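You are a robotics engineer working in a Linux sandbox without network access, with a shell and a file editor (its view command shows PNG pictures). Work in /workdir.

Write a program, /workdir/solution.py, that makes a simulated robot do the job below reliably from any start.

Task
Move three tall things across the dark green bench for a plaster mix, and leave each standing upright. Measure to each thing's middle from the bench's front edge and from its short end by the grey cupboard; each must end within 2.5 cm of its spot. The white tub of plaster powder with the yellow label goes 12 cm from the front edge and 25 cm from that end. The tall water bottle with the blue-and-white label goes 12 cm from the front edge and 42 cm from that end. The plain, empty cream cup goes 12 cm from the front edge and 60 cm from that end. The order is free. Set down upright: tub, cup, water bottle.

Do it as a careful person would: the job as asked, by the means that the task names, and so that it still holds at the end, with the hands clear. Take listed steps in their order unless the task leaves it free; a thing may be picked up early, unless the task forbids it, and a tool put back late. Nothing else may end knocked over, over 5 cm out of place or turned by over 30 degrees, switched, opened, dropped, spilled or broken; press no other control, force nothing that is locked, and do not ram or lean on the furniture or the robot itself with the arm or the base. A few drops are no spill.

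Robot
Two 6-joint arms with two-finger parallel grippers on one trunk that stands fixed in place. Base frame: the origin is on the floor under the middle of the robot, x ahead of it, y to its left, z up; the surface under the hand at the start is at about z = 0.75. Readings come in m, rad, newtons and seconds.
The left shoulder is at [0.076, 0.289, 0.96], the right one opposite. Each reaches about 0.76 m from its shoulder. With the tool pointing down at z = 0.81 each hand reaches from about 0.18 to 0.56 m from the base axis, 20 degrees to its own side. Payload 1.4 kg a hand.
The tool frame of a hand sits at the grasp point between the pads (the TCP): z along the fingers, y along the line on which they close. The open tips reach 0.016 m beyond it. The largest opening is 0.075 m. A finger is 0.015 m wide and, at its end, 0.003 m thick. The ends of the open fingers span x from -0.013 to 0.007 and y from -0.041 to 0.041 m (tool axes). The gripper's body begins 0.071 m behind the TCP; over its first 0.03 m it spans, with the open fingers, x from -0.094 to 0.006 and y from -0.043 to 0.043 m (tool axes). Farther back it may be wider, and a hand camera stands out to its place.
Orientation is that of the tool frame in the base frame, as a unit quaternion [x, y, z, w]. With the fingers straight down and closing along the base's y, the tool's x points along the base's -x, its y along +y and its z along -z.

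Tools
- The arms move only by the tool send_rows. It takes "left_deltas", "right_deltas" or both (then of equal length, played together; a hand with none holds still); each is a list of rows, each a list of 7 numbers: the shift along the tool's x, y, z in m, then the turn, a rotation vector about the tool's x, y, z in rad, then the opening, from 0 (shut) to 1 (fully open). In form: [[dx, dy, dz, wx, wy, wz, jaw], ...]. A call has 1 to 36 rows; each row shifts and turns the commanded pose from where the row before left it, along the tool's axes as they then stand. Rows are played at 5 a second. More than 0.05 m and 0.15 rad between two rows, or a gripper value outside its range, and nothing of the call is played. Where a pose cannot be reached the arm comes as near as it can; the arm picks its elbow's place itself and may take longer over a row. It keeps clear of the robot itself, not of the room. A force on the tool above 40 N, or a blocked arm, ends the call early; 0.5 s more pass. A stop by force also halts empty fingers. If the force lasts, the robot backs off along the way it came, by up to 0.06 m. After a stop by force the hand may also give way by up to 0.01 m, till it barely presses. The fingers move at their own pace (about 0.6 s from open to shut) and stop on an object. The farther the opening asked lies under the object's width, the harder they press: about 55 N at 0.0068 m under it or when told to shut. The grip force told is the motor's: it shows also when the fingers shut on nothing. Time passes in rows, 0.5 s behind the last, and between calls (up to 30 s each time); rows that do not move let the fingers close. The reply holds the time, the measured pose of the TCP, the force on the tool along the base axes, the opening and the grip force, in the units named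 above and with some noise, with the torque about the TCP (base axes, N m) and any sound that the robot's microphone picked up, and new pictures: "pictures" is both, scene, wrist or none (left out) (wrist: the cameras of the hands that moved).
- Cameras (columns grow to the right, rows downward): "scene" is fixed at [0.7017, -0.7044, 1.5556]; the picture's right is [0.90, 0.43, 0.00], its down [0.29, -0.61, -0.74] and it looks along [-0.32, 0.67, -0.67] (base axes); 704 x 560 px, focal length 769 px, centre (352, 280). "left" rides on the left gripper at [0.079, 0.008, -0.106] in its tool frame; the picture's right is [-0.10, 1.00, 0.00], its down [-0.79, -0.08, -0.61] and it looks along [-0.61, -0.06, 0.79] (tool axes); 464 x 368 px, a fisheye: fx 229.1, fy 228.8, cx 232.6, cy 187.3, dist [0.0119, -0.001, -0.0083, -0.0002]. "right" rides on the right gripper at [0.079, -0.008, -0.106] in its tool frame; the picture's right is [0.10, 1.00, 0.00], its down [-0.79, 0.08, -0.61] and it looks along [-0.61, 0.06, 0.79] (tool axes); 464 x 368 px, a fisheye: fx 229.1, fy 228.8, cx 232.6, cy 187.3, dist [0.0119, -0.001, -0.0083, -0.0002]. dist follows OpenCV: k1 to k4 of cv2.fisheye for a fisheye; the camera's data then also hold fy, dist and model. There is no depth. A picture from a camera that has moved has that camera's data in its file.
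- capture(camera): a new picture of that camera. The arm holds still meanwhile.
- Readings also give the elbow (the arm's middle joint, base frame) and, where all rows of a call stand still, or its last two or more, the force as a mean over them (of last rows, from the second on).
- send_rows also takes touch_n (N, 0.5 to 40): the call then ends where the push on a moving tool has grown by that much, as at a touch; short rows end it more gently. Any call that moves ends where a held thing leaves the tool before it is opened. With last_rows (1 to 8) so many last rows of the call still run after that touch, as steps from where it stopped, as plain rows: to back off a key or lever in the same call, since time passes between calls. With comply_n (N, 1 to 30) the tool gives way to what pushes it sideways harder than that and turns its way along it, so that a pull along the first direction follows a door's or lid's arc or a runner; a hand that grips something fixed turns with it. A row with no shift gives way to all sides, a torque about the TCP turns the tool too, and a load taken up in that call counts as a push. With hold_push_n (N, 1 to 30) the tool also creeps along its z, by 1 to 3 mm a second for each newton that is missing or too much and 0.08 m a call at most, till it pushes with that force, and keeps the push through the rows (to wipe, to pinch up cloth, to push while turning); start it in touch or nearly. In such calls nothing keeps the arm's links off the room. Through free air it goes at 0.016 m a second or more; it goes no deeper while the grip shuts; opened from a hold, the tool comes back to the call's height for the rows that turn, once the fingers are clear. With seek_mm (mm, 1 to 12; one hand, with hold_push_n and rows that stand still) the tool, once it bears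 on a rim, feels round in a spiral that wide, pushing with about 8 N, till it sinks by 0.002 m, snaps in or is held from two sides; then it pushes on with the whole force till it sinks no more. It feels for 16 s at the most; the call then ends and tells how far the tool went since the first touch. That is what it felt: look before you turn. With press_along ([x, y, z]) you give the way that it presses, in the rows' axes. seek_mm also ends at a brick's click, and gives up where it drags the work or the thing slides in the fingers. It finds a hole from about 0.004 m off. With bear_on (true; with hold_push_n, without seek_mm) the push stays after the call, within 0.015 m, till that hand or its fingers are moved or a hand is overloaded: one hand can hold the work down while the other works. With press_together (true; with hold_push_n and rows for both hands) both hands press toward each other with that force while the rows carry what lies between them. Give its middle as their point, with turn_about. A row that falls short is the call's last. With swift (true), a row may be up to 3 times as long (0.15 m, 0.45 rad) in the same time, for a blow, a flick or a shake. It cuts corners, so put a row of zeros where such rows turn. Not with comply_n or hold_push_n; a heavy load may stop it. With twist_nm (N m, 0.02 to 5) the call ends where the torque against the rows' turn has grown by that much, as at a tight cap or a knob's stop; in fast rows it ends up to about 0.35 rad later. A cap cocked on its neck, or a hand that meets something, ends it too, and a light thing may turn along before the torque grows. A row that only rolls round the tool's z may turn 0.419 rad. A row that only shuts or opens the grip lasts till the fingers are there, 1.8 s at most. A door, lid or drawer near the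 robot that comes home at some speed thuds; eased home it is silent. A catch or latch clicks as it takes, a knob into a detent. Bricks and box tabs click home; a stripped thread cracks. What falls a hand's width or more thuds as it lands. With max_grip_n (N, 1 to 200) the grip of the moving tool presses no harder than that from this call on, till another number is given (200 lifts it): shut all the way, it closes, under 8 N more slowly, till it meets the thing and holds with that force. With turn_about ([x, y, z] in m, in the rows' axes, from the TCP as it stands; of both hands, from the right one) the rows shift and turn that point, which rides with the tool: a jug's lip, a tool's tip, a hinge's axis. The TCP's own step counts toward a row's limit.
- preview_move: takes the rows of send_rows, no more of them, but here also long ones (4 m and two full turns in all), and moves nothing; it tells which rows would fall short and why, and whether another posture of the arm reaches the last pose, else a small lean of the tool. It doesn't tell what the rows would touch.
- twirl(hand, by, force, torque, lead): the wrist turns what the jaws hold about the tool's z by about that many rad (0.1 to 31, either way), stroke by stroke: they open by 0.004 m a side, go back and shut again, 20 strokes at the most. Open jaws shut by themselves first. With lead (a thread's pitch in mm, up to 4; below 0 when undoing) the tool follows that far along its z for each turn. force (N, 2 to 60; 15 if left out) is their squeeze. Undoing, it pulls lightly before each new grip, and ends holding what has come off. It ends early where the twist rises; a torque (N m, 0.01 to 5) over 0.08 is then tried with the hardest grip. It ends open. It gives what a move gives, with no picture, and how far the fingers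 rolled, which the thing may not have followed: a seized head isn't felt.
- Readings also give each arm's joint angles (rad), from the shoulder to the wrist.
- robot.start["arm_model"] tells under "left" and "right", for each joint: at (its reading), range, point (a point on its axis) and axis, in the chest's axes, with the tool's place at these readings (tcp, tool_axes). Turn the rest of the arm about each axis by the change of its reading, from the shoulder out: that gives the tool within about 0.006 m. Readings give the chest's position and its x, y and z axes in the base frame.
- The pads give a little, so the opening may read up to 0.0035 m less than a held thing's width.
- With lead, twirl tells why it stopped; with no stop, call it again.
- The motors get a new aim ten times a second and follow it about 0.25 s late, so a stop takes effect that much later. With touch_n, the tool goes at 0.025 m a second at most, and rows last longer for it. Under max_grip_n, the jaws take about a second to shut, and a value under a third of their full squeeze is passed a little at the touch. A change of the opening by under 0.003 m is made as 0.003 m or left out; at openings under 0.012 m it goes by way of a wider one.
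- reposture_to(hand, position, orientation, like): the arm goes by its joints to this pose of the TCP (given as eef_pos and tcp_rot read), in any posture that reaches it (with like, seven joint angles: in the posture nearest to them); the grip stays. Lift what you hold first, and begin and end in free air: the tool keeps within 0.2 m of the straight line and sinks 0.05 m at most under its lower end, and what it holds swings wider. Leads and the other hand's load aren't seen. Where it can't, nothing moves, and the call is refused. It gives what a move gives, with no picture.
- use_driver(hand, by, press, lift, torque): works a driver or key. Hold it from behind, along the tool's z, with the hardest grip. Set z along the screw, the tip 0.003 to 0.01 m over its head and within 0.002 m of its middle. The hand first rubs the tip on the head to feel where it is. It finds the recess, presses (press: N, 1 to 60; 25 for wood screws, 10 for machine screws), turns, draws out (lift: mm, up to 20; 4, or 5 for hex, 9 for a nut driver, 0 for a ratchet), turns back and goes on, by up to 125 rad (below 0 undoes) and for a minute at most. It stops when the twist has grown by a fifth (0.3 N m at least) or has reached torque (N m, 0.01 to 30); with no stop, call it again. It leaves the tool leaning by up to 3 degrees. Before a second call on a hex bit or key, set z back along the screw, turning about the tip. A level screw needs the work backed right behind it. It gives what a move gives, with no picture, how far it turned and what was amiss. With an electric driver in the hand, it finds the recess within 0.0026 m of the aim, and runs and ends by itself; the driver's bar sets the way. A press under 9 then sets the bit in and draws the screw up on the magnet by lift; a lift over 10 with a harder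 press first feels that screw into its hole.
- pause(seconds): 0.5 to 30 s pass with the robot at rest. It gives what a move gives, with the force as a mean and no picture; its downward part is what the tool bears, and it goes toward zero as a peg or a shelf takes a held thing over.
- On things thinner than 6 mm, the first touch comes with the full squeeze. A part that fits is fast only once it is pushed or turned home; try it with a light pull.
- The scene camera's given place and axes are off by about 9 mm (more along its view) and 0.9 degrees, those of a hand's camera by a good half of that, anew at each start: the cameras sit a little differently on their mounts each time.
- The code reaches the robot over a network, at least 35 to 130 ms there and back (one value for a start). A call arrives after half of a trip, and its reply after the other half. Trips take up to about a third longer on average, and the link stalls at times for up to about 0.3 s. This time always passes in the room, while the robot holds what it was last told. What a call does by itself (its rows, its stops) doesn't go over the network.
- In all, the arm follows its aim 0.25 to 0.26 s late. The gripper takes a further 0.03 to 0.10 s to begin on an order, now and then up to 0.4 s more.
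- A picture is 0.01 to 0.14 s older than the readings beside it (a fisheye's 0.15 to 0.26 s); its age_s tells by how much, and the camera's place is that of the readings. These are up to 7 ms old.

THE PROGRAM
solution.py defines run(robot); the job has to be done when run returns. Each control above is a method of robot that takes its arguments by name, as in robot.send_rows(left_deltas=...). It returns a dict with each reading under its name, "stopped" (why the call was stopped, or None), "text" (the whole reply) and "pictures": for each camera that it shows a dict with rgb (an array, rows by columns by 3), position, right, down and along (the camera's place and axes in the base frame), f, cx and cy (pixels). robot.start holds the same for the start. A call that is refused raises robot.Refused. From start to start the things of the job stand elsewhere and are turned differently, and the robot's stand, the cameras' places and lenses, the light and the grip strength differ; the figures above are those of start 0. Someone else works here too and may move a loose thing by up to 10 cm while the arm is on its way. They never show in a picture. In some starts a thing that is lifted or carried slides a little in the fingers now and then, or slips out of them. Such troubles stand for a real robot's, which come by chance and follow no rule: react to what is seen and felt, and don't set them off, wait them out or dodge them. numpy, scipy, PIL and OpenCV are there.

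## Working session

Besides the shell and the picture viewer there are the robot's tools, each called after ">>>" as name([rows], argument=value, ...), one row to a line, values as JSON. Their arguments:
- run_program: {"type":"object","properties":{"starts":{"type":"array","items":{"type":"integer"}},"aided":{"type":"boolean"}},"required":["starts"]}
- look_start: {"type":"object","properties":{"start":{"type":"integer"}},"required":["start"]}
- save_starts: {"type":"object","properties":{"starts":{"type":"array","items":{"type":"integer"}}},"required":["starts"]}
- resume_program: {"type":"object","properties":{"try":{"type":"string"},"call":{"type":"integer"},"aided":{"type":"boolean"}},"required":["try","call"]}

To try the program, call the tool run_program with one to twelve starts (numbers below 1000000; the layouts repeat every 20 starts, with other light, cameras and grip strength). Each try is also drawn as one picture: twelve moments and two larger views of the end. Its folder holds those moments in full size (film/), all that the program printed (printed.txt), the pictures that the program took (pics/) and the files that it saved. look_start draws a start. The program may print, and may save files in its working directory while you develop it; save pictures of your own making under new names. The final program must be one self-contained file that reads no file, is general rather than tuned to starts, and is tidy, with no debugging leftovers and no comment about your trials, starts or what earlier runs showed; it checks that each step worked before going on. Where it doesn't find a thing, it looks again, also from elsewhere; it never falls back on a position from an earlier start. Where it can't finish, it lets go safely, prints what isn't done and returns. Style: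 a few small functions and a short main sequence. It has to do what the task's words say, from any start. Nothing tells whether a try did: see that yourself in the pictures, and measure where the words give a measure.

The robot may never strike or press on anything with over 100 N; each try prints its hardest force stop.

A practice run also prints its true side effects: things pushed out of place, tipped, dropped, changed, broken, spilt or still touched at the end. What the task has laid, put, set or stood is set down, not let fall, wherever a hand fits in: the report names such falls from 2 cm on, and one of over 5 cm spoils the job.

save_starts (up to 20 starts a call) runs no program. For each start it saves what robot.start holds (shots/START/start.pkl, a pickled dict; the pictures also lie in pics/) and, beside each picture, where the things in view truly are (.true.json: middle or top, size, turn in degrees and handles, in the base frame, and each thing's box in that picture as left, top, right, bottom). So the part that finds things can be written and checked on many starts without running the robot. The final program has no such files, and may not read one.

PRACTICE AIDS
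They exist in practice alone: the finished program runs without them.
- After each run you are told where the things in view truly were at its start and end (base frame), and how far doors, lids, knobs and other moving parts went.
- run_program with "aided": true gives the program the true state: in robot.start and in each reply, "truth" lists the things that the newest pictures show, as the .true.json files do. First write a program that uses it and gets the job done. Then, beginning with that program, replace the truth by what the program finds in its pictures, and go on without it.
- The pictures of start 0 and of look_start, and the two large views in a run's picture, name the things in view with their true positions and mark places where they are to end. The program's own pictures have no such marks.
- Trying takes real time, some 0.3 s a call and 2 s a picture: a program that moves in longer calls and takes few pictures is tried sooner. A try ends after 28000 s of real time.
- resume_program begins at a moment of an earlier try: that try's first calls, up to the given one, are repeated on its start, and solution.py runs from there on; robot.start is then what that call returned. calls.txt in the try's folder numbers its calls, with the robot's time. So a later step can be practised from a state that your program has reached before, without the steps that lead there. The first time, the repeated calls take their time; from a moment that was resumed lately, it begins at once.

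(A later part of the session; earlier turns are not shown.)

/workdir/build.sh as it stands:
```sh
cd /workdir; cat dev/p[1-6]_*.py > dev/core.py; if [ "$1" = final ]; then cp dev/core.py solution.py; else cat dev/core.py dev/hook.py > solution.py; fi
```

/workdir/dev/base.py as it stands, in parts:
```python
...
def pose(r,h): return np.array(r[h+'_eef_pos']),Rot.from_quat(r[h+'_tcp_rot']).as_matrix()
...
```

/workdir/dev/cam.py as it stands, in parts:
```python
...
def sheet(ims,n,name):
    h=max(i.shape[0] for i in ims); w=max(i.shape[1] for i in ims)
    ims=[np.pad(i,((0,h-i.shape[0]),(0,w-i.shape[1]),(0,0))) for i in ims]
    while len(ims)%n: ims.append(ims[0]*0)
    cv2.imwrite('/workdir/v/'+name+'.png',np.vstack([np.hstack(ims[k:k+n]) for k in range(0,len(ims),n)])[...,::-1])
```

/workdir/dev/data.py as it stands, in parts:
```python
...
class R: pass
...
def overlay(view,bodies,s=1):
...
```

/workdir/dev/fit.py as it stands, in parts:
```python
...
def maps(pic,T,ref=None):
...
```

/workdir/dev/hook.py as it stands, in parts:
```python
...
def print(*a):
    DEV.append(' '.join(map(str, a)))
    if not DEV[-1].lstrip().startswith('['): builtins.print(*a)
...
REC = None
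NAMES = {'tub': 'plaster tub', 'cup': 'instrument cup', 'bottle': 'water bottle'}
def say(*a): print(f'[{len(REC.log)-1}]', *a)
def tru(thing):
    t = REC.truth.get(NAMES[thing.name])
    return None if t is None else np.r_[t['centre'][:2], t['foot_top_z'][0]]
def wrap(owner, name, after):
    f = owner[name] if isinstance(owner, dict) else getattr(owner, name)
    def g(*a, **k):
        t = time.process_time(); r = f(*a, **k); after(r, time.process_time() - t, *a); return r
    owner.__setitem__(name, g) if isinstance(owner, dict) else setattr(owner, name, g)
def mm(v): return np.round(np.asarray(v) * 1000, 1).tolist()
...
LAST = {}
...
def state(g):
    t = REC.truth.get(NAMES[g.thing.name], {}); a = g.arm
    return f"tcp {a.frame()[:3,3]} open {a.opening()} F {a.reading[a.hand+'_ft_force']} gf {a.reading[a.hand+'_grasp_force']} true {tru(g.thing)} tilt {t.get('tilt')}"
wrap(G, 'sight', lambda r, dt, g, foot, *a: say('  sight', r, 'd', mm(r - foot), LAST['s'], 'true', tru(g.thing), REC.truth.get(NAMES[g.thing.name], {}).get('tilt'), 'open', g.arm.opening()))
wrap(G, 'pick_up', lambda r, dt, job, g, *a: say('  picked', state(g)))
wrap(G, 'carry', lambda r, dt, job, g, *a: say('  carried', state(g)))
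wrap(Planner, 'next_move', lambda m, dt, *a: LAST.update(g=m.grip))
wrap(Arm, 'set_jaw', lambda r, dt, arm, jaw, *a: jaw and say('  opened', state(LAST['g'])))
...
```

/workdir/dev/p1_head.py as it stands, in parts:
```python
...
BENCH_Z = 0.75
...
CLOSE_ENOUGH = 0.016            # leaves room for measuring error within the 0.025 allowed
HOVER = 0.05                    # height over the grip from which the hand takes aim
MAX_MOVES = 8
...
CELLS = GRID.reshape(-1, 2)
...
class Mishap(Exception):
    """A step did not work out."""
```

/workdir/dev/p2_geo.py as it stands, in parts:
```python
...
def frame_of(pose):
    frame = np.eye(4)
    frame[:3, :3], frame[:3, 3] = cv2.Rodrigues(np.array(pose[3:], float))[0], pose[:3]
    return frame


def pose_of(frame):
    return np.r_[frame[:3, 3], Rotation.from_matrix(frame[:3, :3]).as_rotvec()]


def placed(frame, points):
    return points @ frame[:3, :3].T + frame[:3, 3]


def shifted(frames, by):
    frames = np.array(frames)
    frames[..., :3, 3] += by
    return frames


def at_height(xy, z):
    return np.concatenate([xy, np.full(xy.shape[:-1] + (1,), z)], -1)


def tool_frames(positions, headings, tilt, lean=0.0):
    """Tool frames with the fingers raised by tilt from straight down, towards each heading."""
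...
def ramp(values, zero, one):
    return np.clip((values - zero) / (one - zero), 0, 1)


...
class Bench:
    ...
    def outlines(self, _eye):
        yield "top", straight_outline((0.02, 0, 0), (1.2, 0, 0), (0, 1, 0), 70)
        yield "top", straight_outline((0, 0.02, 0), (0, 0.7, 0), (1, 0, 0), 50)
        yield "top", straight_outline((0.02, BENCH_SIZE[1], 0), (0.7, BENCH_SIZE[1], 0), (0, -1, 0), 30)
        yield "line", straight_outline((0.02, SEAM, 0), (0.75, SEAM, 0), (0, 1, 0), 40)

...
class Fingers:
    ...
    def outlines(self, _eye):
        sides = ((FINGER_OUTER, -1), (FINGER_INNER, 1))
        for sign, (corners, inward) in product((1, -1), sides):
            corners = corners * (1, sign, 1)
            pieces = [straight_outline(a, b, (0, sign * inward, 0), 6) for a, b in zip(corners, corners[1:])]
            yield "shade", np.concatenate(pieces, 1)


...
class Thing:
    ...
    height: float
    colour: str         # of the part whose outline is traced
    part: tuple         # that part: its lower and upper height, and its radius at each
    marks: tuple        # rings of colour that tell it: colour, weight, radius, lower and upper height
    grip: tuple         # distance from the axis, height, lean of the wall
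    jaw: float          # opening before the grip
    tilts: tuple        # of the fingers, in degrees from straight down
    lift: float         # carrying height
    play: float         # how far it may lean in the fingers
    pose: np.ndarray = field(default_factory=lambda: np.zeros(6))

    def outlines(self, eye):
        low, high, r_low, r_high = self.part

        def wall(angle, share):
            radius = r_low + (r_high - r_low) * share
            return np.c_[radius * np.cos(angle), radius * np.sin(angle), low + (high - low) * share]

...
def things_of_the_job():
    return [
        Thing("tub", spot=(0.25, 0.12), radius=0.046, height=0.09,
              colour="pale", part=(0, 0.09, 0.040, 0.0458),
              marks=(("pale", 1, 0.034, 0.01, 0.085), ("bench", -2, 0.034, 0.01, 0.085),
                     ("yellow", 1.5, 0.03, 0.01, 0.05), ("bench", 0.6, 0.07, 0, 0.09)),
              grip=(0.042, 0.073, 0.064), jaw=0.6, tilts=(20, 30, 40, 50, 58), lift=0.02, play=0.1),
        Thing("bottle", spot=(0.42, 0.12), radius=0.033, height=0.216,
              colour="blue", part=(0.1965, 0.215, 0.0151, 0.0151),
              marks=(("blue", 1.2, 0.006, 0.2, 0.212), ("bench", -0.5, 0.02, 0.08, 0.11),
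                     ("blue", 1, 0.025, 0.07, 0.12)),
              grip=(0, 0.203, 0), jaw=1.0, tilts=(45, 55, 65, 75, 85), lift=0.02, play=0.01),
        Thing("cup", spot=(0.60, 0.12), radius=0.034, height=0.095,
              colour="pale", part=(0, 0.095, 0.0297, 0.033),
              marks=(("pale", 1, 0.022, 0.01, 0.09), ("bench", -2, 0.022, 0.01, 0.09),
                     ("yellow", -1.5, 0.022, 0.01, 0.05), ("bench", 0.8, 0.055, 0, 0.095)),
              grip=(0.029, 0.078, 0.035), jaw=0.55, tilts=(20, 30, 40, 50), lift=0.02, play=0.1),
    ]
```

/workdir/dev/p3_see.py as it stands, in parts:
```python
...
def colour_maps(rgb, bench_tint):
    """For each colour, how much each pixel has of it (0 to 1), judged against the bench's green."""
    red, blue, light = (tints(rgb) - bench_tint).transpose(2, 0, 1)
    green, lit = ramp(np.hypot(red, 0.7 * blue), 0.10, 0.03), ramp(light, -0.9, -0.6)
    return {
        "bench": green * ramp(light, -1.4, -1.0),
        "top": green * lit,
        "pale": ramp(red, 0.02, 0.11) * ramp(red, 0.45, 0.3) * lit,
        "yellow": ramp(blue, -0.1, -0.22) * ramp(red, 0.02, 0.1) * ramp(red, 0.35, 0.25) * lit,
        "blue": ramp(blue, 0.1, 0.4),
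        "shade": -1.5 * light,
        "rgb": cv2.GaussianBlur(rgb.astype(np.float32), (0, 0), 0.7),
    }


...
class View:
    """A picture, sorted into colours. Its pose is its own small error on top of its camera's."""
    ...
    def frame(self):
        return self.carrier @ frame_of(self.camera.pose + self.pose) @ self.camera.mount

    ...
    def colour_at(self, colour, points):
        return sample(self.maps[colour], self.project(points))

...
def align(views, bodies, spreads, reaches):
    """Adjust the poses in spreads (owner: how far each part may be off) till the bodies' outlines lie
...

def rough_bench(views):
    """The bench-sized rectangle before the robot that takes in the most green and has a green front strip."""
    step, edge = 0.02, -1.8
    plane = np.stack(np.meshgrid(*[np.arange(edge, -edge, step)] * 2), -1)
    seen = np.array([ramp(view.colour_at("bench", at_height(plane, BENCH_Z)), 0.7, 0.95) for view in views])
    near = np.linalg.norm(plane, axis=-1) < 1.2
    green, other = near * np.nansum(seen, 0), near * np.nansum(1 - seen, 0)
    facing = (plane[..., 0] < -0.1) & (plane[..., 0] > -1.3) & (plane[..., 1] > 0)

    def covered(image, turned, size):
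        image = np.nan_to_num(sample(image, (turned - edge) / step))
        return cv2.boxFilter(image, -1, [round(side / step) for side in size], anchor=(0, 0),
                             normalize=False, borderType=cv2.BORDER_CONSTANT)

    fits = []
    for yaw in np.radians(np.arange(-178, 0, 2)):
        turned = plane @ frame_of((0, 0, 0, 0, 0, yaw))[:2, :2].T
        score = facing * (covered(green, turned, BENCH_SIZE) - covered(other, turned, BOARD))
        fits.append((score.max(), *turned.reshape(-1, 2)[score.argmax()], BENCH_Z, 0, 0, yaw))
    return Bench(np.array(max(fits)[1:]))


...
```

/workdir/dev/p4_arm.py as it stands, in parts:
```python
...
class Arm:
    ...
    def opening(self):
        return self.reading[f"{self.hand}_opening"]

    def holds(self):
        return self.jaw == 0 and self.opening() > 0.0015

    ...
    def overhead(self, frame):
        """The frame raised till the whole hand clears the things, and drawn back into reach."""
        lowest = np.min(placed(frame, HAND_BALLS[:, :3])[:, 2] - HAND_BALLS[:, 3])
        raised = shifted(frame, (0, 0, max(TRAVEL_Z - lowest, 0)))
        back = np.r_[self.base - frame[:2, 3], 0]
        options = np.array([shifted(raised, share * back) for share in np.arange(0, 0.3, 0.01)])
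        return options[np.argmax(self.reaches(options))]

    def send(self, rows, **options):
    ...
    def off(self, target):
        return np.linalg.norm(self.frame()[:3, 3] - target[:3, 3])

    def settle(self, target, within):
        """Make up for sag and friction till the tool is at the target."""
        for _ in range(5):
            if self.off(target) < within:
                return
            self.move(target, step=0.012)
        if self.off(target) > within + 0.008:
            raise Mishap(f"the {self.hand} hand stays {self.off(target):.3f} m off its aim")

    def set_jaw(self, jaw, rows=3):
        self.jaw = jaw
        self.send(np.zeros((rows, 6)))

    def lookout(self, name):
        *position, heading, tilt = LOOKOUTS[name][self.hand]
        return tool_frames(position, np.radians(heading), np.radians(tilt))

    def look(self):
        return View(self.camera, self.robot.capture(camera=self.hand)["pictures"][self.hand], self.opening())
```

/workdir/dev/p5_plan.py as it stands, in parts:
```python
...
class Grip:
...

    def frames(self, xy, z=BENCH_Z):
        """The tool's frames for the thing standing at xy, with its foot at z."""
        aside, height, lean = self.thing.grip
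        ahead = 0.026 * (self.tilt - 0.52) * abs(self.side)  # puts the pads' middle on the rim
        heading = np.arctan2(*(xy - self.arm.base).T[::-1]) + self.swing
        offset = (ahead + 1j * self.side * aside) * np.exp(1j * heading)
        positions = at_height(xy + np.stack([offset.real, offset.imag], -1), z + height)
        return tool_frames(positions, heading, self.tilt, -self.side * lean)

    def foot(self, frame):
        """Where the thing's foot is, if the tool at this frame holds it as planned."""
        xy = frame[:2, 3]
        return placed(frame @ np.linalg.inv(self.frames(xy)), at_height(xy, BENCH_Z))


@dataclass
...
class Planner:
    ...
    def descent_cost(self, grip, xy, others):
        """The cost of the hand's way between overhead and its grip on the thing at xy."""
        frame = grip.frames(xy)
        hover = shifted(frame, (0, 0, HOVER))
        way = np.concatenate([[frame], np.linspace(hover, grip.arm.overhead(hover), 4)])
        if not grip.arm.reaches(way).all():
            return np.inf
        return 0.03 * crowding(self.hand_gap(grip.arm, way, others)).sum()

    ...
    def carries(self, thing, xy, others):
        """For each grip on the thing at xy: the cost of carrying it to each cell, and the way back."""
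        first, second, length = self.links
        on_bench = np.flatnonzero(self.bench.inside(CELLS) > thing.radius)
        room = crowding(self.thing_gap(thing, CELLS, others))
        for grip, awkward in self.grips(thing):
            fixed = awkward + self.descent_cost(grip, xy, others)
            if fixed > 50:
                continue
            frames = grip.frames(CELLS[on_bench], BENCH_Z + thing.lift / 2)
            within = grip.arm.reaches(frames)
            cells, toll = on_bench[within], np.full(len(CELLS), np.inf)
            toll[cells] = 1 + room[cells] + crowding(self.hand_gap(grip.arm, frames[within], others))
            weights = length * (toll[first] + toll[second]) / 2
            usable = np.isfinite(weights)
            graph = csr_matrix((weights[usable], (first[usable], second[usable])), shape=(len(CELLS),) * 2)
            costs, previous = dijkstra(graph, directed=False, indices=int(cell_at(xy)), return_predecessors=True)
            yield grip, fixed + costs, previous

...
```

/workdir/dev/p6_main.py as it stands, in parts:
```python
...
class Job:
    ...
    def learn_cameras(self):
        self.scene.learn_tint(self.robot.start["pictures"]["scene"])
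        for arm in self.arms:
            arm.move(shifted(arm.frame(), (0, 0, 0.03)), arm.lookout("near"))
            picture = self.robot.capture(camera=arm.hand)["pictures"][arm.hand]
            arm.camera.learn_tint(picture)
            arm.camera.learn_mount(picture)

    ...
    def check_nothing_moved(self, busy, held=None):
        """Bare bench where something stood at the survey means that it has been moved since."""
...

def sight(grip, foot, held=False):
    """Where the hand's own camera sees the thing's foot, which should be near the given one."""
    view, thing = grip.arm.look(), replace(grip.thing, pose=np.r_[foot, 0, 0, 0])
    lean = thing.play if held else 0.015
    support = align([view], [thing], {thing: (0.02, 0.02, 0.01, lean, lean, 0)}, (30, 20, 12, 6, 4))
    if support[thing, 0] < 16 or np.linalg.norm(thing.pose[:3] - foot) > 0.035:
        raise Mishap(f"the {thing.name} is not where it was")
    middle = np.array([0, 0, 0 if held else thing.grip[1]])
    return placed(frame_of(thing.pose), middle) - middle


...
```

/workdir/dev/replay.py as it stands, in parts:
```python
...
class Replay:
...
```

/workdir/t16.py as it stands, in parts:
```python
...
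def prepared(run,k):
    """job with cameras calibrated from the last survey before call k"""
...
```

```bash
cd /workdir; cat t16.py dev/replay.py t14.py; cat dev/exp2.py; cat runs/010_start0/printed.txt | cut -c1-200 | head -80
```

```text
import sys; sys.path.insert(0,'dev')
from replay import *
def prepared(run,k):
    """job with cameras calibrated from the last survey before call k"""
    r=Replay(run); job=Job(r); job.learn_cameras(); log=r.log
    ends=[j for j in range(13,k) if log[j][0]=='capture' and log[j][1]['camera']=='scene' and all(log[j-1-2*q][0]=='capture' and log[j-2-2*q][0]=='send_rows' for q in range(6))]
    for e in sorted({ends[0],ends[-1]}):
        cams={'scene':job.scene,**{a.hand:a.camera for a in job.arms}}
        views=[View(cams[log[j][1]['camera']],log[j][2]['pictures'][log[j][1]['camera']]) for j in [*range(e-11,e,2),e]]
        job.gather_views=lambda l:views; job.survey()
    return r,job
if __name__=='__main__':
    r,job=prepared('008_start0',165); arm=job.arms[0]; t=job.things[1]
    v=View(arm.camera,r.log[165][2]['pictures']['left']); print(arm.camera.tint,arm.camera.pose)
    ims=[overlay(v,[t],2)]
    th=replace(t,pose=t.pose.copy())
    for reach in (30,20,12,6,4):
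        print(list(align([v],[th],{th:(.02,.02,.01,.015,.015,0)},(reach,)).values()),th.pose)
    ims.append(overlay(v,[th],2)); ims.append(np.dstack([cv2.resize(np.nan_to_num(v.maps['blue'],nan=.3)*255,None,fx=2,fy=2)]*3).astype(np.uint8))
    sheet([i[:400,200:700] for i in ims],3,'a')
import sys,pickle; sys.path.insert(0,'/workdir/dev')
import core
from core import *
from cam import sheet,truth_of,bench_frame
from data import overlay,N
class Stop(BaseException): pass
class Replay:
    Refused=KeyError
    def __init__(s,run,upto=10**9):
        s.log=pickle.load(open(f'/workdir/runs/{run}/log.pkl','rb')); s.start=s.log[0][2]; s.k=0; s.upto=upto
    def __getattr__(s,name):
        def call(**kw):
            if s.k>=s.upto: raise Stop
            s.k+=1; n,k,r=s.log[s.k]
            assert n==name,(s.k,n,name)
            return r
        return call
import sys; sys.path.insert(0,'dev')
from replay import *
ims=[]
for a in sys.argv[1:]:
    if 'start' in a: r=Replay(a); continue
    n,kw,rep=r.log[int(a)]; p=rep['pictures'][kw['camera']]['rgb']; ims.append(cv2.resize(p,(464,368),interpolation=cv2.INTER_AREA))
    if kw['camera']!='scene': print(a,p[160:200,200:260].reshape(-1,3).min(0))
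sheet(ims,4,'a')
import numpy as np
from scipy.spatial.transform import Rotation
def run(robot):
    r=robot.start
    def show(r):
        t=[t for c in ('scene','left') for t in robot.capture(camera=c)['truth'] if NAME in t['name']][0]
        z=Rotation.from_quat(r['right_tcp_rot']).apply([0,0,1])
        print(r['time_s'],r['right_eef_pos'],round(np.degrees(np.arccos(-z[2])),1),r['right_ft_force'],r['stopped'],t['centre'],t['foot_top_z'],t['tilt'])
    show(r)
    down=Rotation.from_quat(r['right_tcp_rot']).inv().apply([0,0,-1]).tolist()
    for k in range(N):
        r=robot.send_rows(right_deltas=[[0]*7]*5,press_along=down,pictures='none',**OPT); show(r)
    r=robot.send_rows(right_deltas=[[0]*6+[JAW]]*4,pictures='none'); show(r)
start 280.4 [0.6755, -0.0082, 0.9662] 72.8 [-0.5, -0.5, -2.8] None [0.673, -0.01, 0.878] [0.771, 0.985] 0
still 282.7 [0.6756, -0.0081, 0.9667] 72.8 [-0.3, -0.6, -2.9] None [0.673, -0.01, 0.879] [0.772, 0.985] 0
comply30 284.9 [0.6756, -0.0081, 0.9671] 73.0 [-0.4, -0.2, -3.7] None [0.673, -0.009, 0.879] [0.772, 0.986] 0
down6 286.3 [0.6759, -0.0075, 0.9681] 73.3 [-0.2, -1.0, -1.6] None [0.675, -0.009, 0.881] [0.774, 0.988] 0
down6 287.8 [0.6777, -0.007, 0.9711] 74.2 [3.8, 1.5, 0.1] None [0.677, -0.008, 0.884] [0.777, 0.991] 1
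down6 289.2 [0.6775, -0.0069, 0.9699] 74.5 [1.5, 1.0, 0.3] None [0.678, -0.007, 0.883] [0.776, 0.991] 1
down6 290.6 [0.6777, -0.0067, 0.9687] 74.9 [-0.3, 0.2, 1.0] None [0.678, -0.007, 0.882] [0.774, 0.99] 2
down6 292.0 [0.6782, -0.0063, 0.9615] 74.9 [1.5, 0.2, 1.4] None [0.679, -0.007, 0.875] [0.767, 0.983] 2
down6 293.5 [0.6784, -0.0062, 0.9556] 74.9 [0.2, 0.6, 1.5] None [0.679, -0.007, 0.869] [0.761, 0.977] 2
down6 294.9 [0.6788, -0.0062, 0.9476] 74.6 [-1.4, -0.4, 0.4] None [0.679, -0.007, 0.861] [0.753, 0.969] 2
comply1 297.1 [0.6788, -0.0062, 0.9474] 74.7 [-2.1, -1.7, -0.2] None [0.679, -0.007, 0.861] [0.753, 0.968] 2
open 298.9 [0.6805, -0.0049, 0.9516] 75.8 [0.4, 0.7, 1.3] None [0.682, -0.006, 0.856] [0.75, 0.963] 0
```

```bash
cd /workdir; cat > t17.py <<'E'
import sys; sys.path.insert(0,'dev')
from replay import *
np.set_printoptions(precision=4,suppress=True,linewidth=200)
r=Replay(sys.argv[1]); a,b=int(sys.argv[2]),int(sys.argv[3])
for k in range(a,b+1):
    n,kw,rep=r.log[k]
    if n=='capture': print(k,'capture',kw['camera']); continue
    h='left' if 'left_deltas' in kw or kw.get('hand')=='left' else 'right'
    rows=np.array(kw.get(h+'_deltas',[[0]*7])); R=Rotation.from_quat(rep[h+'_tcp_rot']); e=np.degrees(R.as_euler('ZXY'))
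    print(k,h[0],len(rows),'cmd',(R.apply(rows[:,:3].sum(0))*1000).round(0),np.degrees(rows[:,3:6].sum(0)).round(1),'j',rows[-1,6],'P' if 'hold_push_n' in kw else '','->',rep[h+'_eef_pos'],e.round(1),'o',rep[h+'_opening'],'F',rep[h+'_ft_force'],rep['time_s'],rep['stopped'] or '')
E
python t17.py 008_start0 22 47; python t14.py 008_start0 26 33 42 190 008_start5 137 180 008_start8 134 139
```

```text
22 capture right
23 r 4 cmd [  5.  -8. -12.] [0.5 0.4 0.8] j 0.55  -> [0.3403, 0.0299, 0.8671] [ 57.1   0.  161.3] o 0.0411 F [-0.8, -0.5, 2.2] 40.3 
24 capture right
25 r 6 cmd [  0.   0. -39.] [ 0.  -0.   0.3] j 0.55  -> [0.3421, 0.0304, 0.8275] [ 56.7  -0.2 161.2] o 0.0411 F [-0.1, 0.4, 1.0] 42.2 
26 capture right
27 r 3 cmd [-2. -1. -0.] [-0.4  0.1 -0.1] j 0.55  -> [0.3409, 0.0299, 0.8264] [ 56.9   0.1 161.4] o 0.0411 F [-0.9, -0.1, 1.5] 43.5 
28 r 5 cmd [0. 0. 0.] [0. 0. 0.] j 0.0  -> [0.3406, 0.029, 0.8255] [ 56.9   0.1 161.4] o 0.0082 F [1.3, 1.2, 1.6] 45.4 
29 r 4 cmd [ 1.  1. 20.] [-0.  0.  0.] j 0.0  -> [0.3345, 0.0212, 0.827] [ 56.7   0.5 164. ] o 0.0082 F [-0.6, 0.6, -4.7] 46.8 
30 r 4 cmd [ 6.  8. 19.] [ 0.4 -2.7 -0.3] j 0.0  -> [0.3399, 0.0269, 0.845] [ 57.    0.1 162. ] o 0.0082 F [-0.7, -0.3, -4.0] 48.2 
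31 capture scene
32 capture left
33 capture right
34 r 12 cmd [  19. -110.   -4.] [ 4.4 -0.8 13. ] j 0.0  -> [0.3767, -0.0703, 0.8521] [ 43.6   0.7 159.4] o 0.0044 F [3.2, 2.9, -1.4] 51.4 
35 r 4 cmd [-5. -8. -9.] [0.7 1.9 0.1] j 0.0  -> [0.3761, -0.0714, 0.8519] [ 43.3   0.6 159. ] o 0.0044 F [1.4, 1.4, 1.8] 52.8 
36 r 3 cmd [-5. -7. -8.] [ 0.5  2.2 -0.1] j 0.0  -> [0.3761, -0.0719, 0.8516] [ 43.3   0.5 159.1] o 0.0044 F [2.0, 1.8, 5.5] 54.0 
37 r 3 cmd [-5. -6. -8.] [ 0.4  2.2 -0.1] j 0.0  -> [0.3762, -0.0721, 0.8511] [ 43.2   0.4 159.1] o 0.0044 F [0.1, 0.5, 8.5] 55.1 
38 r 3 cmd [-5. -6. -7.] [ 0.3  2.1 -0.1] j 0.0  -> [0.376, -0.0732, 0.851] [ 43.2   0.1 159.4] o 0.0044 F [-1.5, -0.5, 9.1] 56.3 
39 r 3 cmd [-5. -5. -7.] [ 0.   1.9 -0.1] j 0.0  -> [0.3759, -0.0735, 0.8507] [ 43.3   0.  159.4] o 0.0044 F [0.3, 1.0, 11.6] 57.4 
40 capture scene
41 capture left
42 capture right
43 r 6 cmd [0. 0. 0.] [0. 0. 0.] j 0.0 P -> [0.3752, -0.074, 0.8507] [ 43.4  -0.1 159.6] o 0.0044 F [-0.1, -0.1, 7.4] 59.5 
44 r 4 cmd [0. 0. 0.] [0. 0. 0.] j 0.55  -> [0.3575, -0.0932, 0.8338] [ 42.8  -0.8 166.7] o 0.0415 F [1.1, 0.2, 1.4] 61.1 
45 r 6 cmd [ 2.  2. 50.] [ 0. -0. -0.] j 0.55  -> [0.3497, -0.1002, 0.8723] [ 42.9  -0.7 169.8] o 0.0415 F [-0.6, -0.5, -3.1] 62.9 
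46 r 7 cmd [  2.   4. 141.] [ 0.1 -3.1  0.1] j 0.55  -> [0.3583, -0.0941, 1.0159] [ 43.1  -1.4 166. ] o 0.0415 F [0.1, -0.1, -1.7] 64.9 
47 r 9 cmd [-127. -181.   -1.] [  8.8 -25.8  13.5] j 1.0  -> [0.266, -0.2898, 1.0745] [ 26.7  -3.6 138.8] o 0.0751 F [1.3, 1.4, 1.7] 67.2 
26 [43 41 37]
33 [33 30 29]
42 [36 36 33]
190 [ 9 21 36]
137 [0 0 4]
180 [ 0  3 13]
134 [ 0  5 18]
139 [0 0 4]
```

View /workdir/v/a.png

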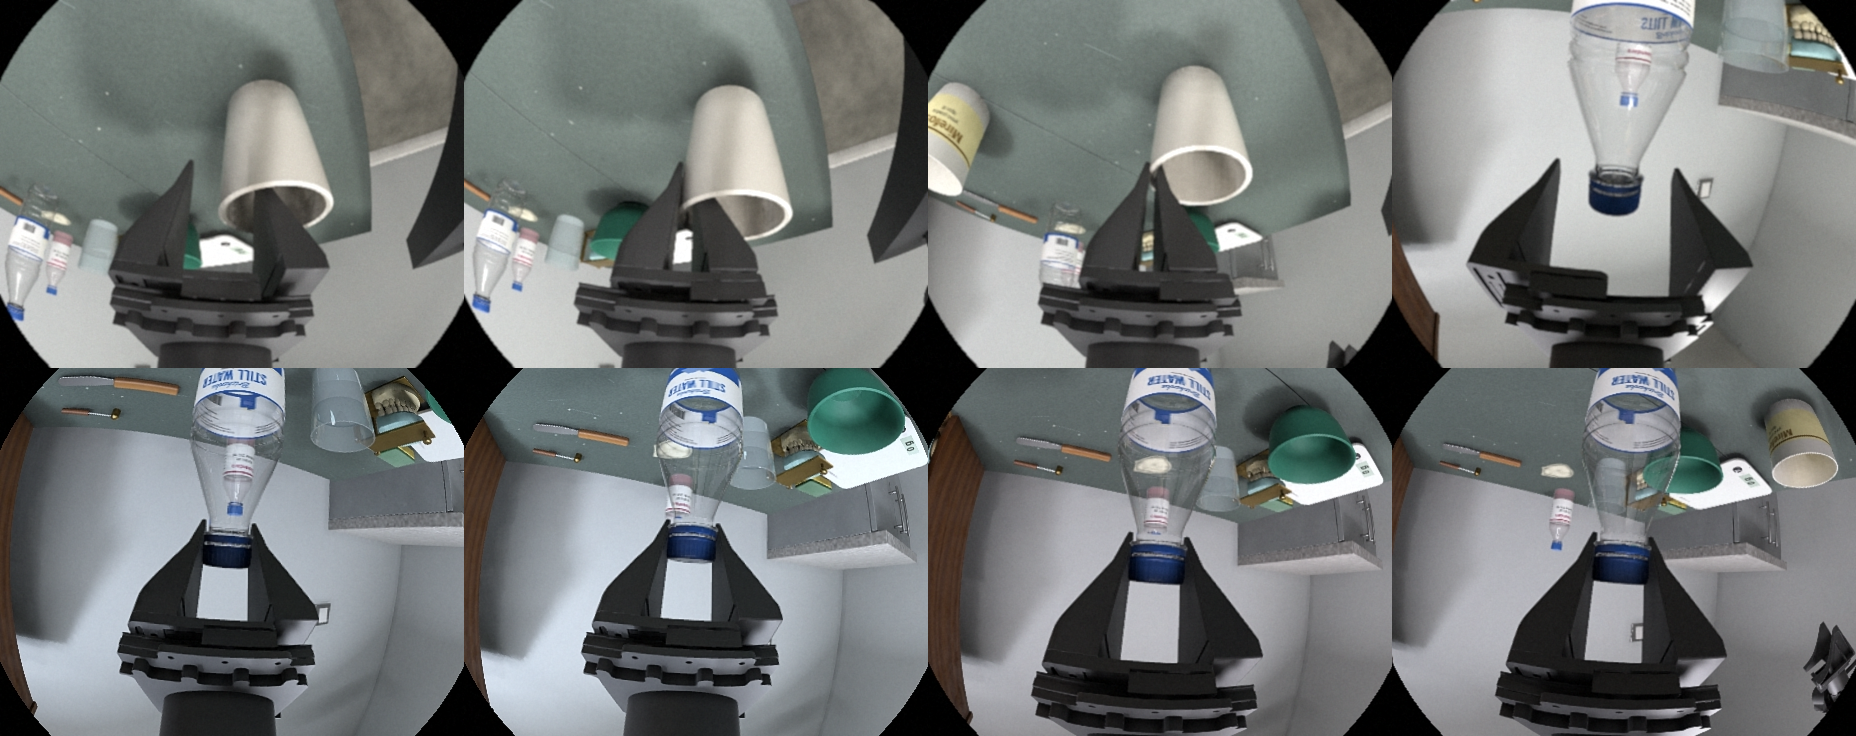

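```bash
cd /workdir; python - <<'E'
import re
def sub(path, old, new):
    s=open(path).read(); assert s.count(old)==1,(path,old,s.count(old)); open(path,'w').write(s.replace(old,new))
sub('dev/p1_head.py','HOVER = 0.05 ','HOVER = 0.07 ')
sub('dev/p2_geo.py','''    play: float         # how far it may lean in the fingers
''','''    play: tuple         # how far each part of its pose may change in the fingers
''')
sub('dev/p2_geo.py','''tilts=(20, 30, 40, 50, 58), lift=0.02, play=0.1),''','''tilts=(20, 30, 40, 50, 58), lift=0.022,
              play=(0.01, 0.01, 0.02, 0.1, 0.1, 0)),''')
sub('dev/p2_geo.py','''tilts=(45, 55, 65, 75, 85), lift=0.02, play=0.01),''','''tilts=(45, 55, 65, 75, 85), lift=0.025,
              play=(0, 0, 0.012, 0, 0, 0)),''')
sub('dev/p2_geo.py','''tilts=(20, 30, 40, 50), lift=0.02, play=0.1),''','''tilts=(20, 30, 40, 50), lift=0.022,
              play=(0.01, 0.01, 0.02, 0.1, 0.1, 0)),''')
sub('dev/p3_see.py','''"blue": ramp(blue, 0.1, 0.4),''','''"blue": cv2.morphologyEx(ramp(blue, 0.1, 0.4), cv2.MORPH_CLOSE, np.ones((5, 5))),''')
sub('dev/p3_see.py','''def rough_bench(views):''','''def sight(thing, view, frame, spread):
    """The thing's frame as one view shows it, given that it is within about spread of this one."""
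    (colour, (points, _, inward)), = thing.outlines((np.linalg.inv(frame) @ view.frame())[:3, 3])
    steps = np.array(list(product(np.linspace(-1.6, 1.6, 17), repeat=3)))
    shifts = steps * spread[:3]
    inside, outside = (view.colour_at(colour, placed(frame, points + depth * (inward - points)) + shifts[:, None])
                       for depth in (8, -8))
    contrast = np.nan_to_num(inside - outside).mean(1) - 0.02 * np.sum(steps ** 2, 1)
    seen = replace(thing, pose=pose_of(shifted(frame, shifts[contrast.argmax()])))
    support = align([view], [seen], {seen: spread}, (10, 6, 4))
    if support[seen, 0] < 3 * np.count_nonzero(spread) + 3:
        raise Mishap(f"the {thing.name} is not where it was")
    return frame_of(seen.pose)


def rough_bench(views):''')
sub('dev/p4_arm.py','''    def settle(self, target, within):
        """Make up for sag and friction till the tool is at the target."""
        for _ in range(5):
            if self.off(target) < within:
                return
            self.move(target, step=0.012)
        if self.off(target) > within + 0.008:
''','''    def settle(self, target, within):
        """Make up for sag and friction till the tool is at the target."""
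        for _ in range(6):
            if self.off(target) < within:
                return
            self.move(target, step=0.012)
        if self.off(target) > within + 0.008:
''')
sub('dev/p5_plan.py','''
    def foot(self, frame):
        """Where the thing's foot is, if the tool at this frame holds it as planned."""
        xy = frame[:2, 3]
        return placed(frame @ np.linalg.inv(self.frames(xy)), at_height(xy, BENCH_Z))
''','')
sub('dev/p5_plan.py','''    def frames(self, xy, z=BENCH_Z):
        """The tool's frames for the thing standing at xy, with its foot at z."""
        aside, height, lean = self.thing.grip
        ahead = 0.026 * (self.tilt - 0.52) * abs(self.side)  # puts the pads' middle on the rim
        heading = np.arctan2(*(xy - self.arm.base).T[::-1]) + self.swing
        offset = (ahead + 1j * self.side * aside) * np.exp(1j * heading)
        positions = at_height(xy + np.stack([offset.real, offset.imag], -1), z + height)
        return tool_frames(positions, heading, self.tilt, -self.side * lean)
''','''    def frames(self, feet):
        """The tool's frames for the thing upright with its foot at these points."""
        aside, height, lean = self.thing.grip
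        ahead = 0.026 * (self.tilt - 0.52) * abs(self.side)  # puts the pads' middle on the rim
        heading = np.arctan2(*(feet[..., :2] - self.arm.base).T[::-1]) + self.swing
        offset = (ahead + 1j * self.side * aside) * np.exp(1j * heading)
        positions = feet + at_height(np.stack([offset.real, offset.imag], -1), height)
        return tool_frames(positions, heading, self.tilt, -self.side * lean)
''')
sub('dev/p5_plan.py','frame = grip.frames(xy)\n','frame = grip.frames(at_height(xy, BENCH_Z))\n')
sub('dev/p5_plan.py','grip.frames(CELLS[on_bench], BENCH_Z + thing.lift / 2)','grip.frames(at_height(CELLS[on_bench], BENCH_Z + thing.lift / 2))')
sub('dev/p6_main.py','''arm.move(shifted(arm.frame(), (0, 0, 0.03)), arm.lookout("near"))''','''lookout, start = arm.lookout("near"), arm.frame()[:3, 3]
            arm.move(shifted(lookout, start + (0, 0, 0.04) - lookout[:3, 3]), lookout)''')
s=open('dev/p6_main.py').read()
s=s[:s.index('def sight(grip')]+'''class Load:
    """A thing in a hand, watched by that hand's camera."""

    def __init__(self, grip, foot):
        self.grip, self.arm, self.thing = grip, grip.arm, grip.thing
        self.gripped = self.in_hand = np.linalg.inv(self.arm.frame()) @ shifted(np.eye(4), foot)
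        self.skew = np.linalg.inv(grip.frames(foot)) @ self.arm.frame()

    def foot(self):
        return (self.arm.frame() @ self.in_hand)[:3, 3]

    def check(self):
        """Follow small slides in the fingers; a larger one calls for a new grip."""
        if not self.arm.holds():
            raise Mishap(f"the {self.thing.name} is not in the fingers")
        tool = self.arm.frame()
        seen = sight(self.thing, self.arm.look(), tool @ self.in_hand, self.thing.play)
        if seen[2, 3] < (tool @ self.gripped)[2, 3] - 0.009:
            raise Mishap(f"the {self.thing.name} has slid in the fingers")
        self.in_hand = np.linalg.inv(tool) @ seen

    def move(self, feet):
        frames = self.grip.frames(feet) @ self.skew
        self.arm.move(*shifted(frames, feet - (frames @ self.in_hand)[:, :3, 3]), step=0.016)
        self.check()

    def settle(self, foot):
        for _ in range(4):
            if np.linalg.norm(self.foot() - foot) > 0.005:
                self.move(foot[None])


def pick_up(job, grip):
    """Home in on the thing from above and grip it."""
    arm, thing, foot = grip.arm, grip.thing, grip.thing.pose[:3]
    hover, middle = grip.frames(foot + (0, 0, HOVER)), np.array([0, 0, thing.grip[1]])
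    arm.jaw = thing.jaw
    arm.move(arm.overhead(hover))
    job.check_nothing_moved(arm)
    arm.move(hover, step=0.025)
    for height, doubt in ((0.04, 0.02), (0, 0.008), (0, 0.008)):
        seen = sight(thing, arm.look(), shifted(np.eye(4), foot), (doubt, doubt, doubt, 0.015, 0.015, 0))
        foot = placed(seen, middle) - middle
        arm.settle(grip.frames(foot + (0, 0, height)), 0.003)
    arm.set_jaw(0, rows=5)
    load = Load(grip, foot)
    load.check()
    return load, foot - thing.pose[:3]


def carry(job, load, route, error):
    """Carry the load along the route just above the bench, and lower it till it nearly stands.
    The arm's error, as found at the grip, is trusted less the further it goes."""
    trust = np.exp(-np.linalg.norm(route - route[0], axis=1, keepdims=True) / 0.3)
    way = at_height(route, BENCH_Z + load.thing.lift) + trust * error
    load.settle(way[0])
    for leg in np.array_split(way[1:], len(way) // 8 + 1):
        job.check_nothing_moved(load.arm, held=load.thing)
        load.move(leg)
    job.check_nothing_moved(load.arm, held=load.thing)
    load.settle(way[-1] + (0, 0, 0.009 - load.thing.lift))


def let_go(arm, jaw):
    """Lower what the hand holds till the bench bears it, and open the fingers."""
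    for rows in (18, 6, 6) if arm.holds() else ():
        before = arm.frame()
        arm.send(np.zeros((rows, 6)), hold_push_n=1, press_along=(-before[2, :3]).tolist())
        if rows < 18 and arm.off(before) < 0.003:
            break
    arm.set_jaw(jaw, rows=4)


def withdraw(arm):
    now = arm.frame()
    above = shifted(now, (0, 0, min(HOVER, arm.overhead(now)[2, 3] - now[2, 3])))
    arm.move(above, step=0.015)
    arm.move(arm.overhead(above))
    arm.jaw = 1.0
    arm.move(arm.lookout("rest"))


def perform(job, move):
    grip = move.grip
    try:
        load, error = pick_up(job, grip)
        carry(job, load, move.route, error)
    except Mishap as mishap:
        print(f"Starting over: {mishap}.")
        job.failed.append(grip)
    let_go(grip.arm, grip.thing.jaw)
    withdraw(grip.arm)


'''+s[s.index('def run(robot)'):]
open('dev/p6_main.py','w').write(s)
h=open('dev/hook.py').read()
a=h.index("wrap(G, 'sight'"); b=h.index("wrap(Planner, 'next_move', lambda m, dt, *a: LAST")
h=h[:a]+'''wrap(G, 'sight', lambda r, dt, t, view, f, *a: say('  sight', r[:3,3], 'd', mm(r[:3,3] - f[:3,3]), LAST['s'], 'true', tru(t), REC.truth.get(NAMES[t.name], {}).get('tilt'), 'open', LAST['g'].arm.opening()))
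wrap(G, 'pick_up', lambda r, dt, job, g, *a: say('  picked', state(g), 'err', mm(r[1])))
wrap(G, 'carry', lambda r, dt, job, l, *a: say('  carried', state(l.grip), 'foot', l.foot()))
'''+h[b:]
open('dev/hook.py','w').write(h)
E
sh build.sh
cat > t18.py <<'E'
# replay first sights and held sights from old logs
import re
from t16 import *
np.set_printoptions(precision=1,suppress=True,linewidth=200)
import core
_al=core.align; S=[]
def al(*a):
    r=_al(*a); S[:]=list(r.values()); return r
core.align=al
for run in sys.argv[1:]:
    lines=open(f'runs/{run}/dev.txt').read().split('\n'); log=Replay(run).log
    plans=[(int(m[1]),m[2],m[3]) for l in lines if (m:=re.match(r'\[(\d+)\] plan \S+ (\w+) (\w+)',l))]
    for i,(k,name,hand) in enumerate(plans):
        r,job=prepared(run,k+1); arm=job.arms[hand=='right']; t=next(t for t in job.things if t.name==name)
        foot=t.pose[:3].copy(); n=0; inh=None; out=[]
        for j in range(k+1,len(log)):
            nm,kw,rep=log[j]
            if nm=='send_rows':
                if hand+'_deltas' not in kw: break
                arm.reading=rep; jaw=kw[hand+'_deltas'][-1][6]
                if jaw==0 and inh is None: inh=np.linalg.inv(arm.frame())@shifted(np.eye(4),foot); g=inh
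                if jaw>0 and inh is not None: break
            elif kw['camera']==hand:
                if arm.frame()[2,3]>1.035 and n: break
                v=View(arm.camera,rep['pictures'][hand],arm.opening())
                tr=[q for q in rep['truth'] if q['name']=={'tub':'plaster tub','cup':'instrument cup','bottle':'water bottle'}[name]]
                tr=np.r_[tr[0]['centre'][:2],tr[0]['foot_top_z'][0]] if tr else np.zeros(3)
                try:
                    if inh is None:
                        d=0.02 if n==0 else 0.008; n+=1; mid=np.array([0,0,t.grip[1]])
                        f=sight(t,v,shifted(np.eye(4),foot),(d,d,d,.015,.015,0)); foot=placed(f,mid)-mid
                        out.append(f'{(foot-tr)*1000}{S[0]}')
                    else:
                        f=sight(t,v,arm.frame()@inh,t.play); inh=np.linalg.inv(arm.frame())@f
                        out.append(f'H{(f[2,3]-(arm.frame()@g)[2,3])*1000:.1f}/{S[0]}')
                except Mishap: out.append(f'FAIL{S[0]}@{j}'); break
        print(run[4:],k,name,hand,*out)
E
python t18.py 008_start0 > v/o1 & python t18.py 008_start5 008_start8 > v/o2 & python t18.py 008_start11 008_start3 >v/o3; wait; cat v/o1 v/o2 v/o3
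```

```text
start0 17 cup right [ 2.1 -2.3  2.4]54 [ 2.4 -2.8  2.8]52 [ 1.6 -3.1  2.3]48 H1.8/41 H-25.7/48
start0 60 cup right [ 1.  -2.8  2.2]53 [ 0.5 -2.9  2. ]52 [-0.1 -3.2  1.5]48 H1.3/43 H-0.1/43
start0 101 tub right [-1.5 -0.2 -0.9]56 [-1.8 -0.1 -0.6]51 [-2.2  1.  -1.2]46 H1.7/37 H1.7/36 H1.2/38 H1.1/40 H1.4/33
start0 160 bottle left [-4.2 -9.2 20.1]53
start0 181 bottle right [-0.3  3.1 -2.3]49 [-0.1  4.3 -2. ]40 [-2.   2.9 -4.1]35 H1.3/10
start0 222 bottle left [-6.5 -6.2 20.8]37
start0 243 bottle right [ 1.2  5.1 -2.3]36 [-0.6  4.2 -4. ]37 [-1.1  3.9 -5.6]30 H-0.1/8
start0 281 bottle left [-8.6 -5.1 21.3]38
start5 17 tub right [ 0.4 -3.3  0.7]52 [ 0.3 -3.1  0.6]52 [ 0.1 -3.5  0.2]49 H1.9/44 H2.1/44 H2.2/42 H2.6/44 H2.9/35
start5 71 cup right [ 0.3 -3.2  3.1]52 [-0.  -3.1  3.3]51 [-0.1 -2.3  2.1]46 H2.1/41 H2.0/41
start5 111 bottle right [-2.6 -1.6 -0.3]49 [-2.7 -0.5  0.4]48 [-1.9 -1.5 -1. ]50 H0.9/16
start5 160 bottle right [ 0.3 -2.   0.7]55 [-1.7 -2.1  1.1]54 [-1.1 -1.7  0.1]48 H0.5/8 H0.2/8
start5 204 bottle left [ 6.3 10.1  2.5]52 [ 9.2 11.4  2.4]51 [ 8.3 10.2  1.7]52 H0.3/12 H-0.0/16
start5 251 bottle left [ 8.3 11.9  2.3]53 [ 9.  13.5  1.7]53 [ 7.9 12.4  1.5]53 H0.1/16 H-0.1/16
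start8 17 cup right [-2.1  0.5  1.9]51 [-2.4  0.2  2.1]52 [-2.7 -0.5  1.4]46 H2.1/41 H1.9/42
start8 58 tub right [-0.3 -3.2  1.1]45 [-0.8 -4.1  1.3]47 [-2.1 -5.4  1.7]40 H0.9/36 H1.7/31 H0.7/45 H0.6/41 H0.4/32
start8 113 bottle right [-0.8 -2.2  2.5]51 [-1.1 -2.5  3.1]54 [-1.6 -4.   2.5]51 H0.2/18 H0.1/17 H0.3/17
start11 17 cup right [-3.8 10.8  2.2]53 [-4.3 11.7  2. ]54 [-5.1 11.4  1.5]49 H1.7/41 H1.5/43 H1.0/39
start11 65 tub right [-1.1  9.   5.6]29 [-1.1  8.2  7. ]27 [-2.5  7.4  6.3]40 H1.2/37 H1.4/34 H1.8/36 H1.3/36
start11 128 tub left [-3.3  3.5 -0.1]48 [-3.8  3.5 -0.2]49 [-3.9  3.4 -0.3]43 H2.6/40 H2.3/41
start11 168 bottle right [-5.6 11.4 10. ]50 [-5.  11.9 11.5]37 [-6.8  9.   8.1]34 H1.8/9
start11 217 bottle right [-7.2 11.  10.7]41 [-8.3 11.4 10. ]37 [-9.  10.5  8.6]34 H1.3/10
start3 17 cup right [-22.6 -14.4  11.7]24
start3 38 tub right [-2.5 -0.8  0.5]54 [-1.9 -2.2  1.2]51 [-2.9 -2.   1.1]44 H0.1/40 H0.9/37 H0.9/37 H0.5/36
start3 95 cup right [-3.8  2.5  5.1]46 [-3.6  2.   4.8]48 [-3.2  1.4  3.4]43 H0.3/38 H2.0/38 H0.7/38
start3 141 bottle left [-6.3  0.4 10. ]52 [-5.3 -0.1 11.3]53 [-3.8  1.7  9.4]39 H4.7/7 H4.5/7 H4.4/7 H4.7/7
```

```bash
cd /workdir; cat > t19.py <<'E'
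from t16 import *
ims=[]
def show(run,k,hand,name,held=None):
    r,job=prepared(run,k); arm=job.arms[hand=='right']; t=next(t for t in job.things if t.name==name)
    j=k
    while r.log[j][0]!='send_rows': j-=1
    arm.reading=r.log[j][2]; v=View(arm.camera,r.log[k][2]['pictures'][hand],arm.opening())
    if held: f=shifted(np.eye(4),arm.frame()[:3,3]-(0,0,.203)); sp=t.play
    else: f=frame_of(t.pose); sp=(.02,.02,.02,.015,.015,0)
    try: f=sight(t,v,f,sp)
    except Mishap as e: print(e)
    o=overlay(v,[replace(t,pose=pose_of(f))],2); m=np.dstack([cv2.resize(np.nan_to_num(v.maps[t.colour],nan=.3)*255,None,fx=2,fy=2)]*3).astype(np.uint8)
    if held: o,m=[cv2.resize(i[260:460,340:590],(464,368)) for i in (o,m)]
    else: o,m=[cv2.resize(i,(464,368)) for i in (o,m)]
    ims.extend([o,m])
show('008_start3',22,'right','cup'); show('008_start11',70,'right','tub'); show('008_start3',162,'left','bottle',1); show('008_start5',180,'right','bottle',1)
sheet(ims,4,'a')
E
python t19.py
```

```text
(no output)
```

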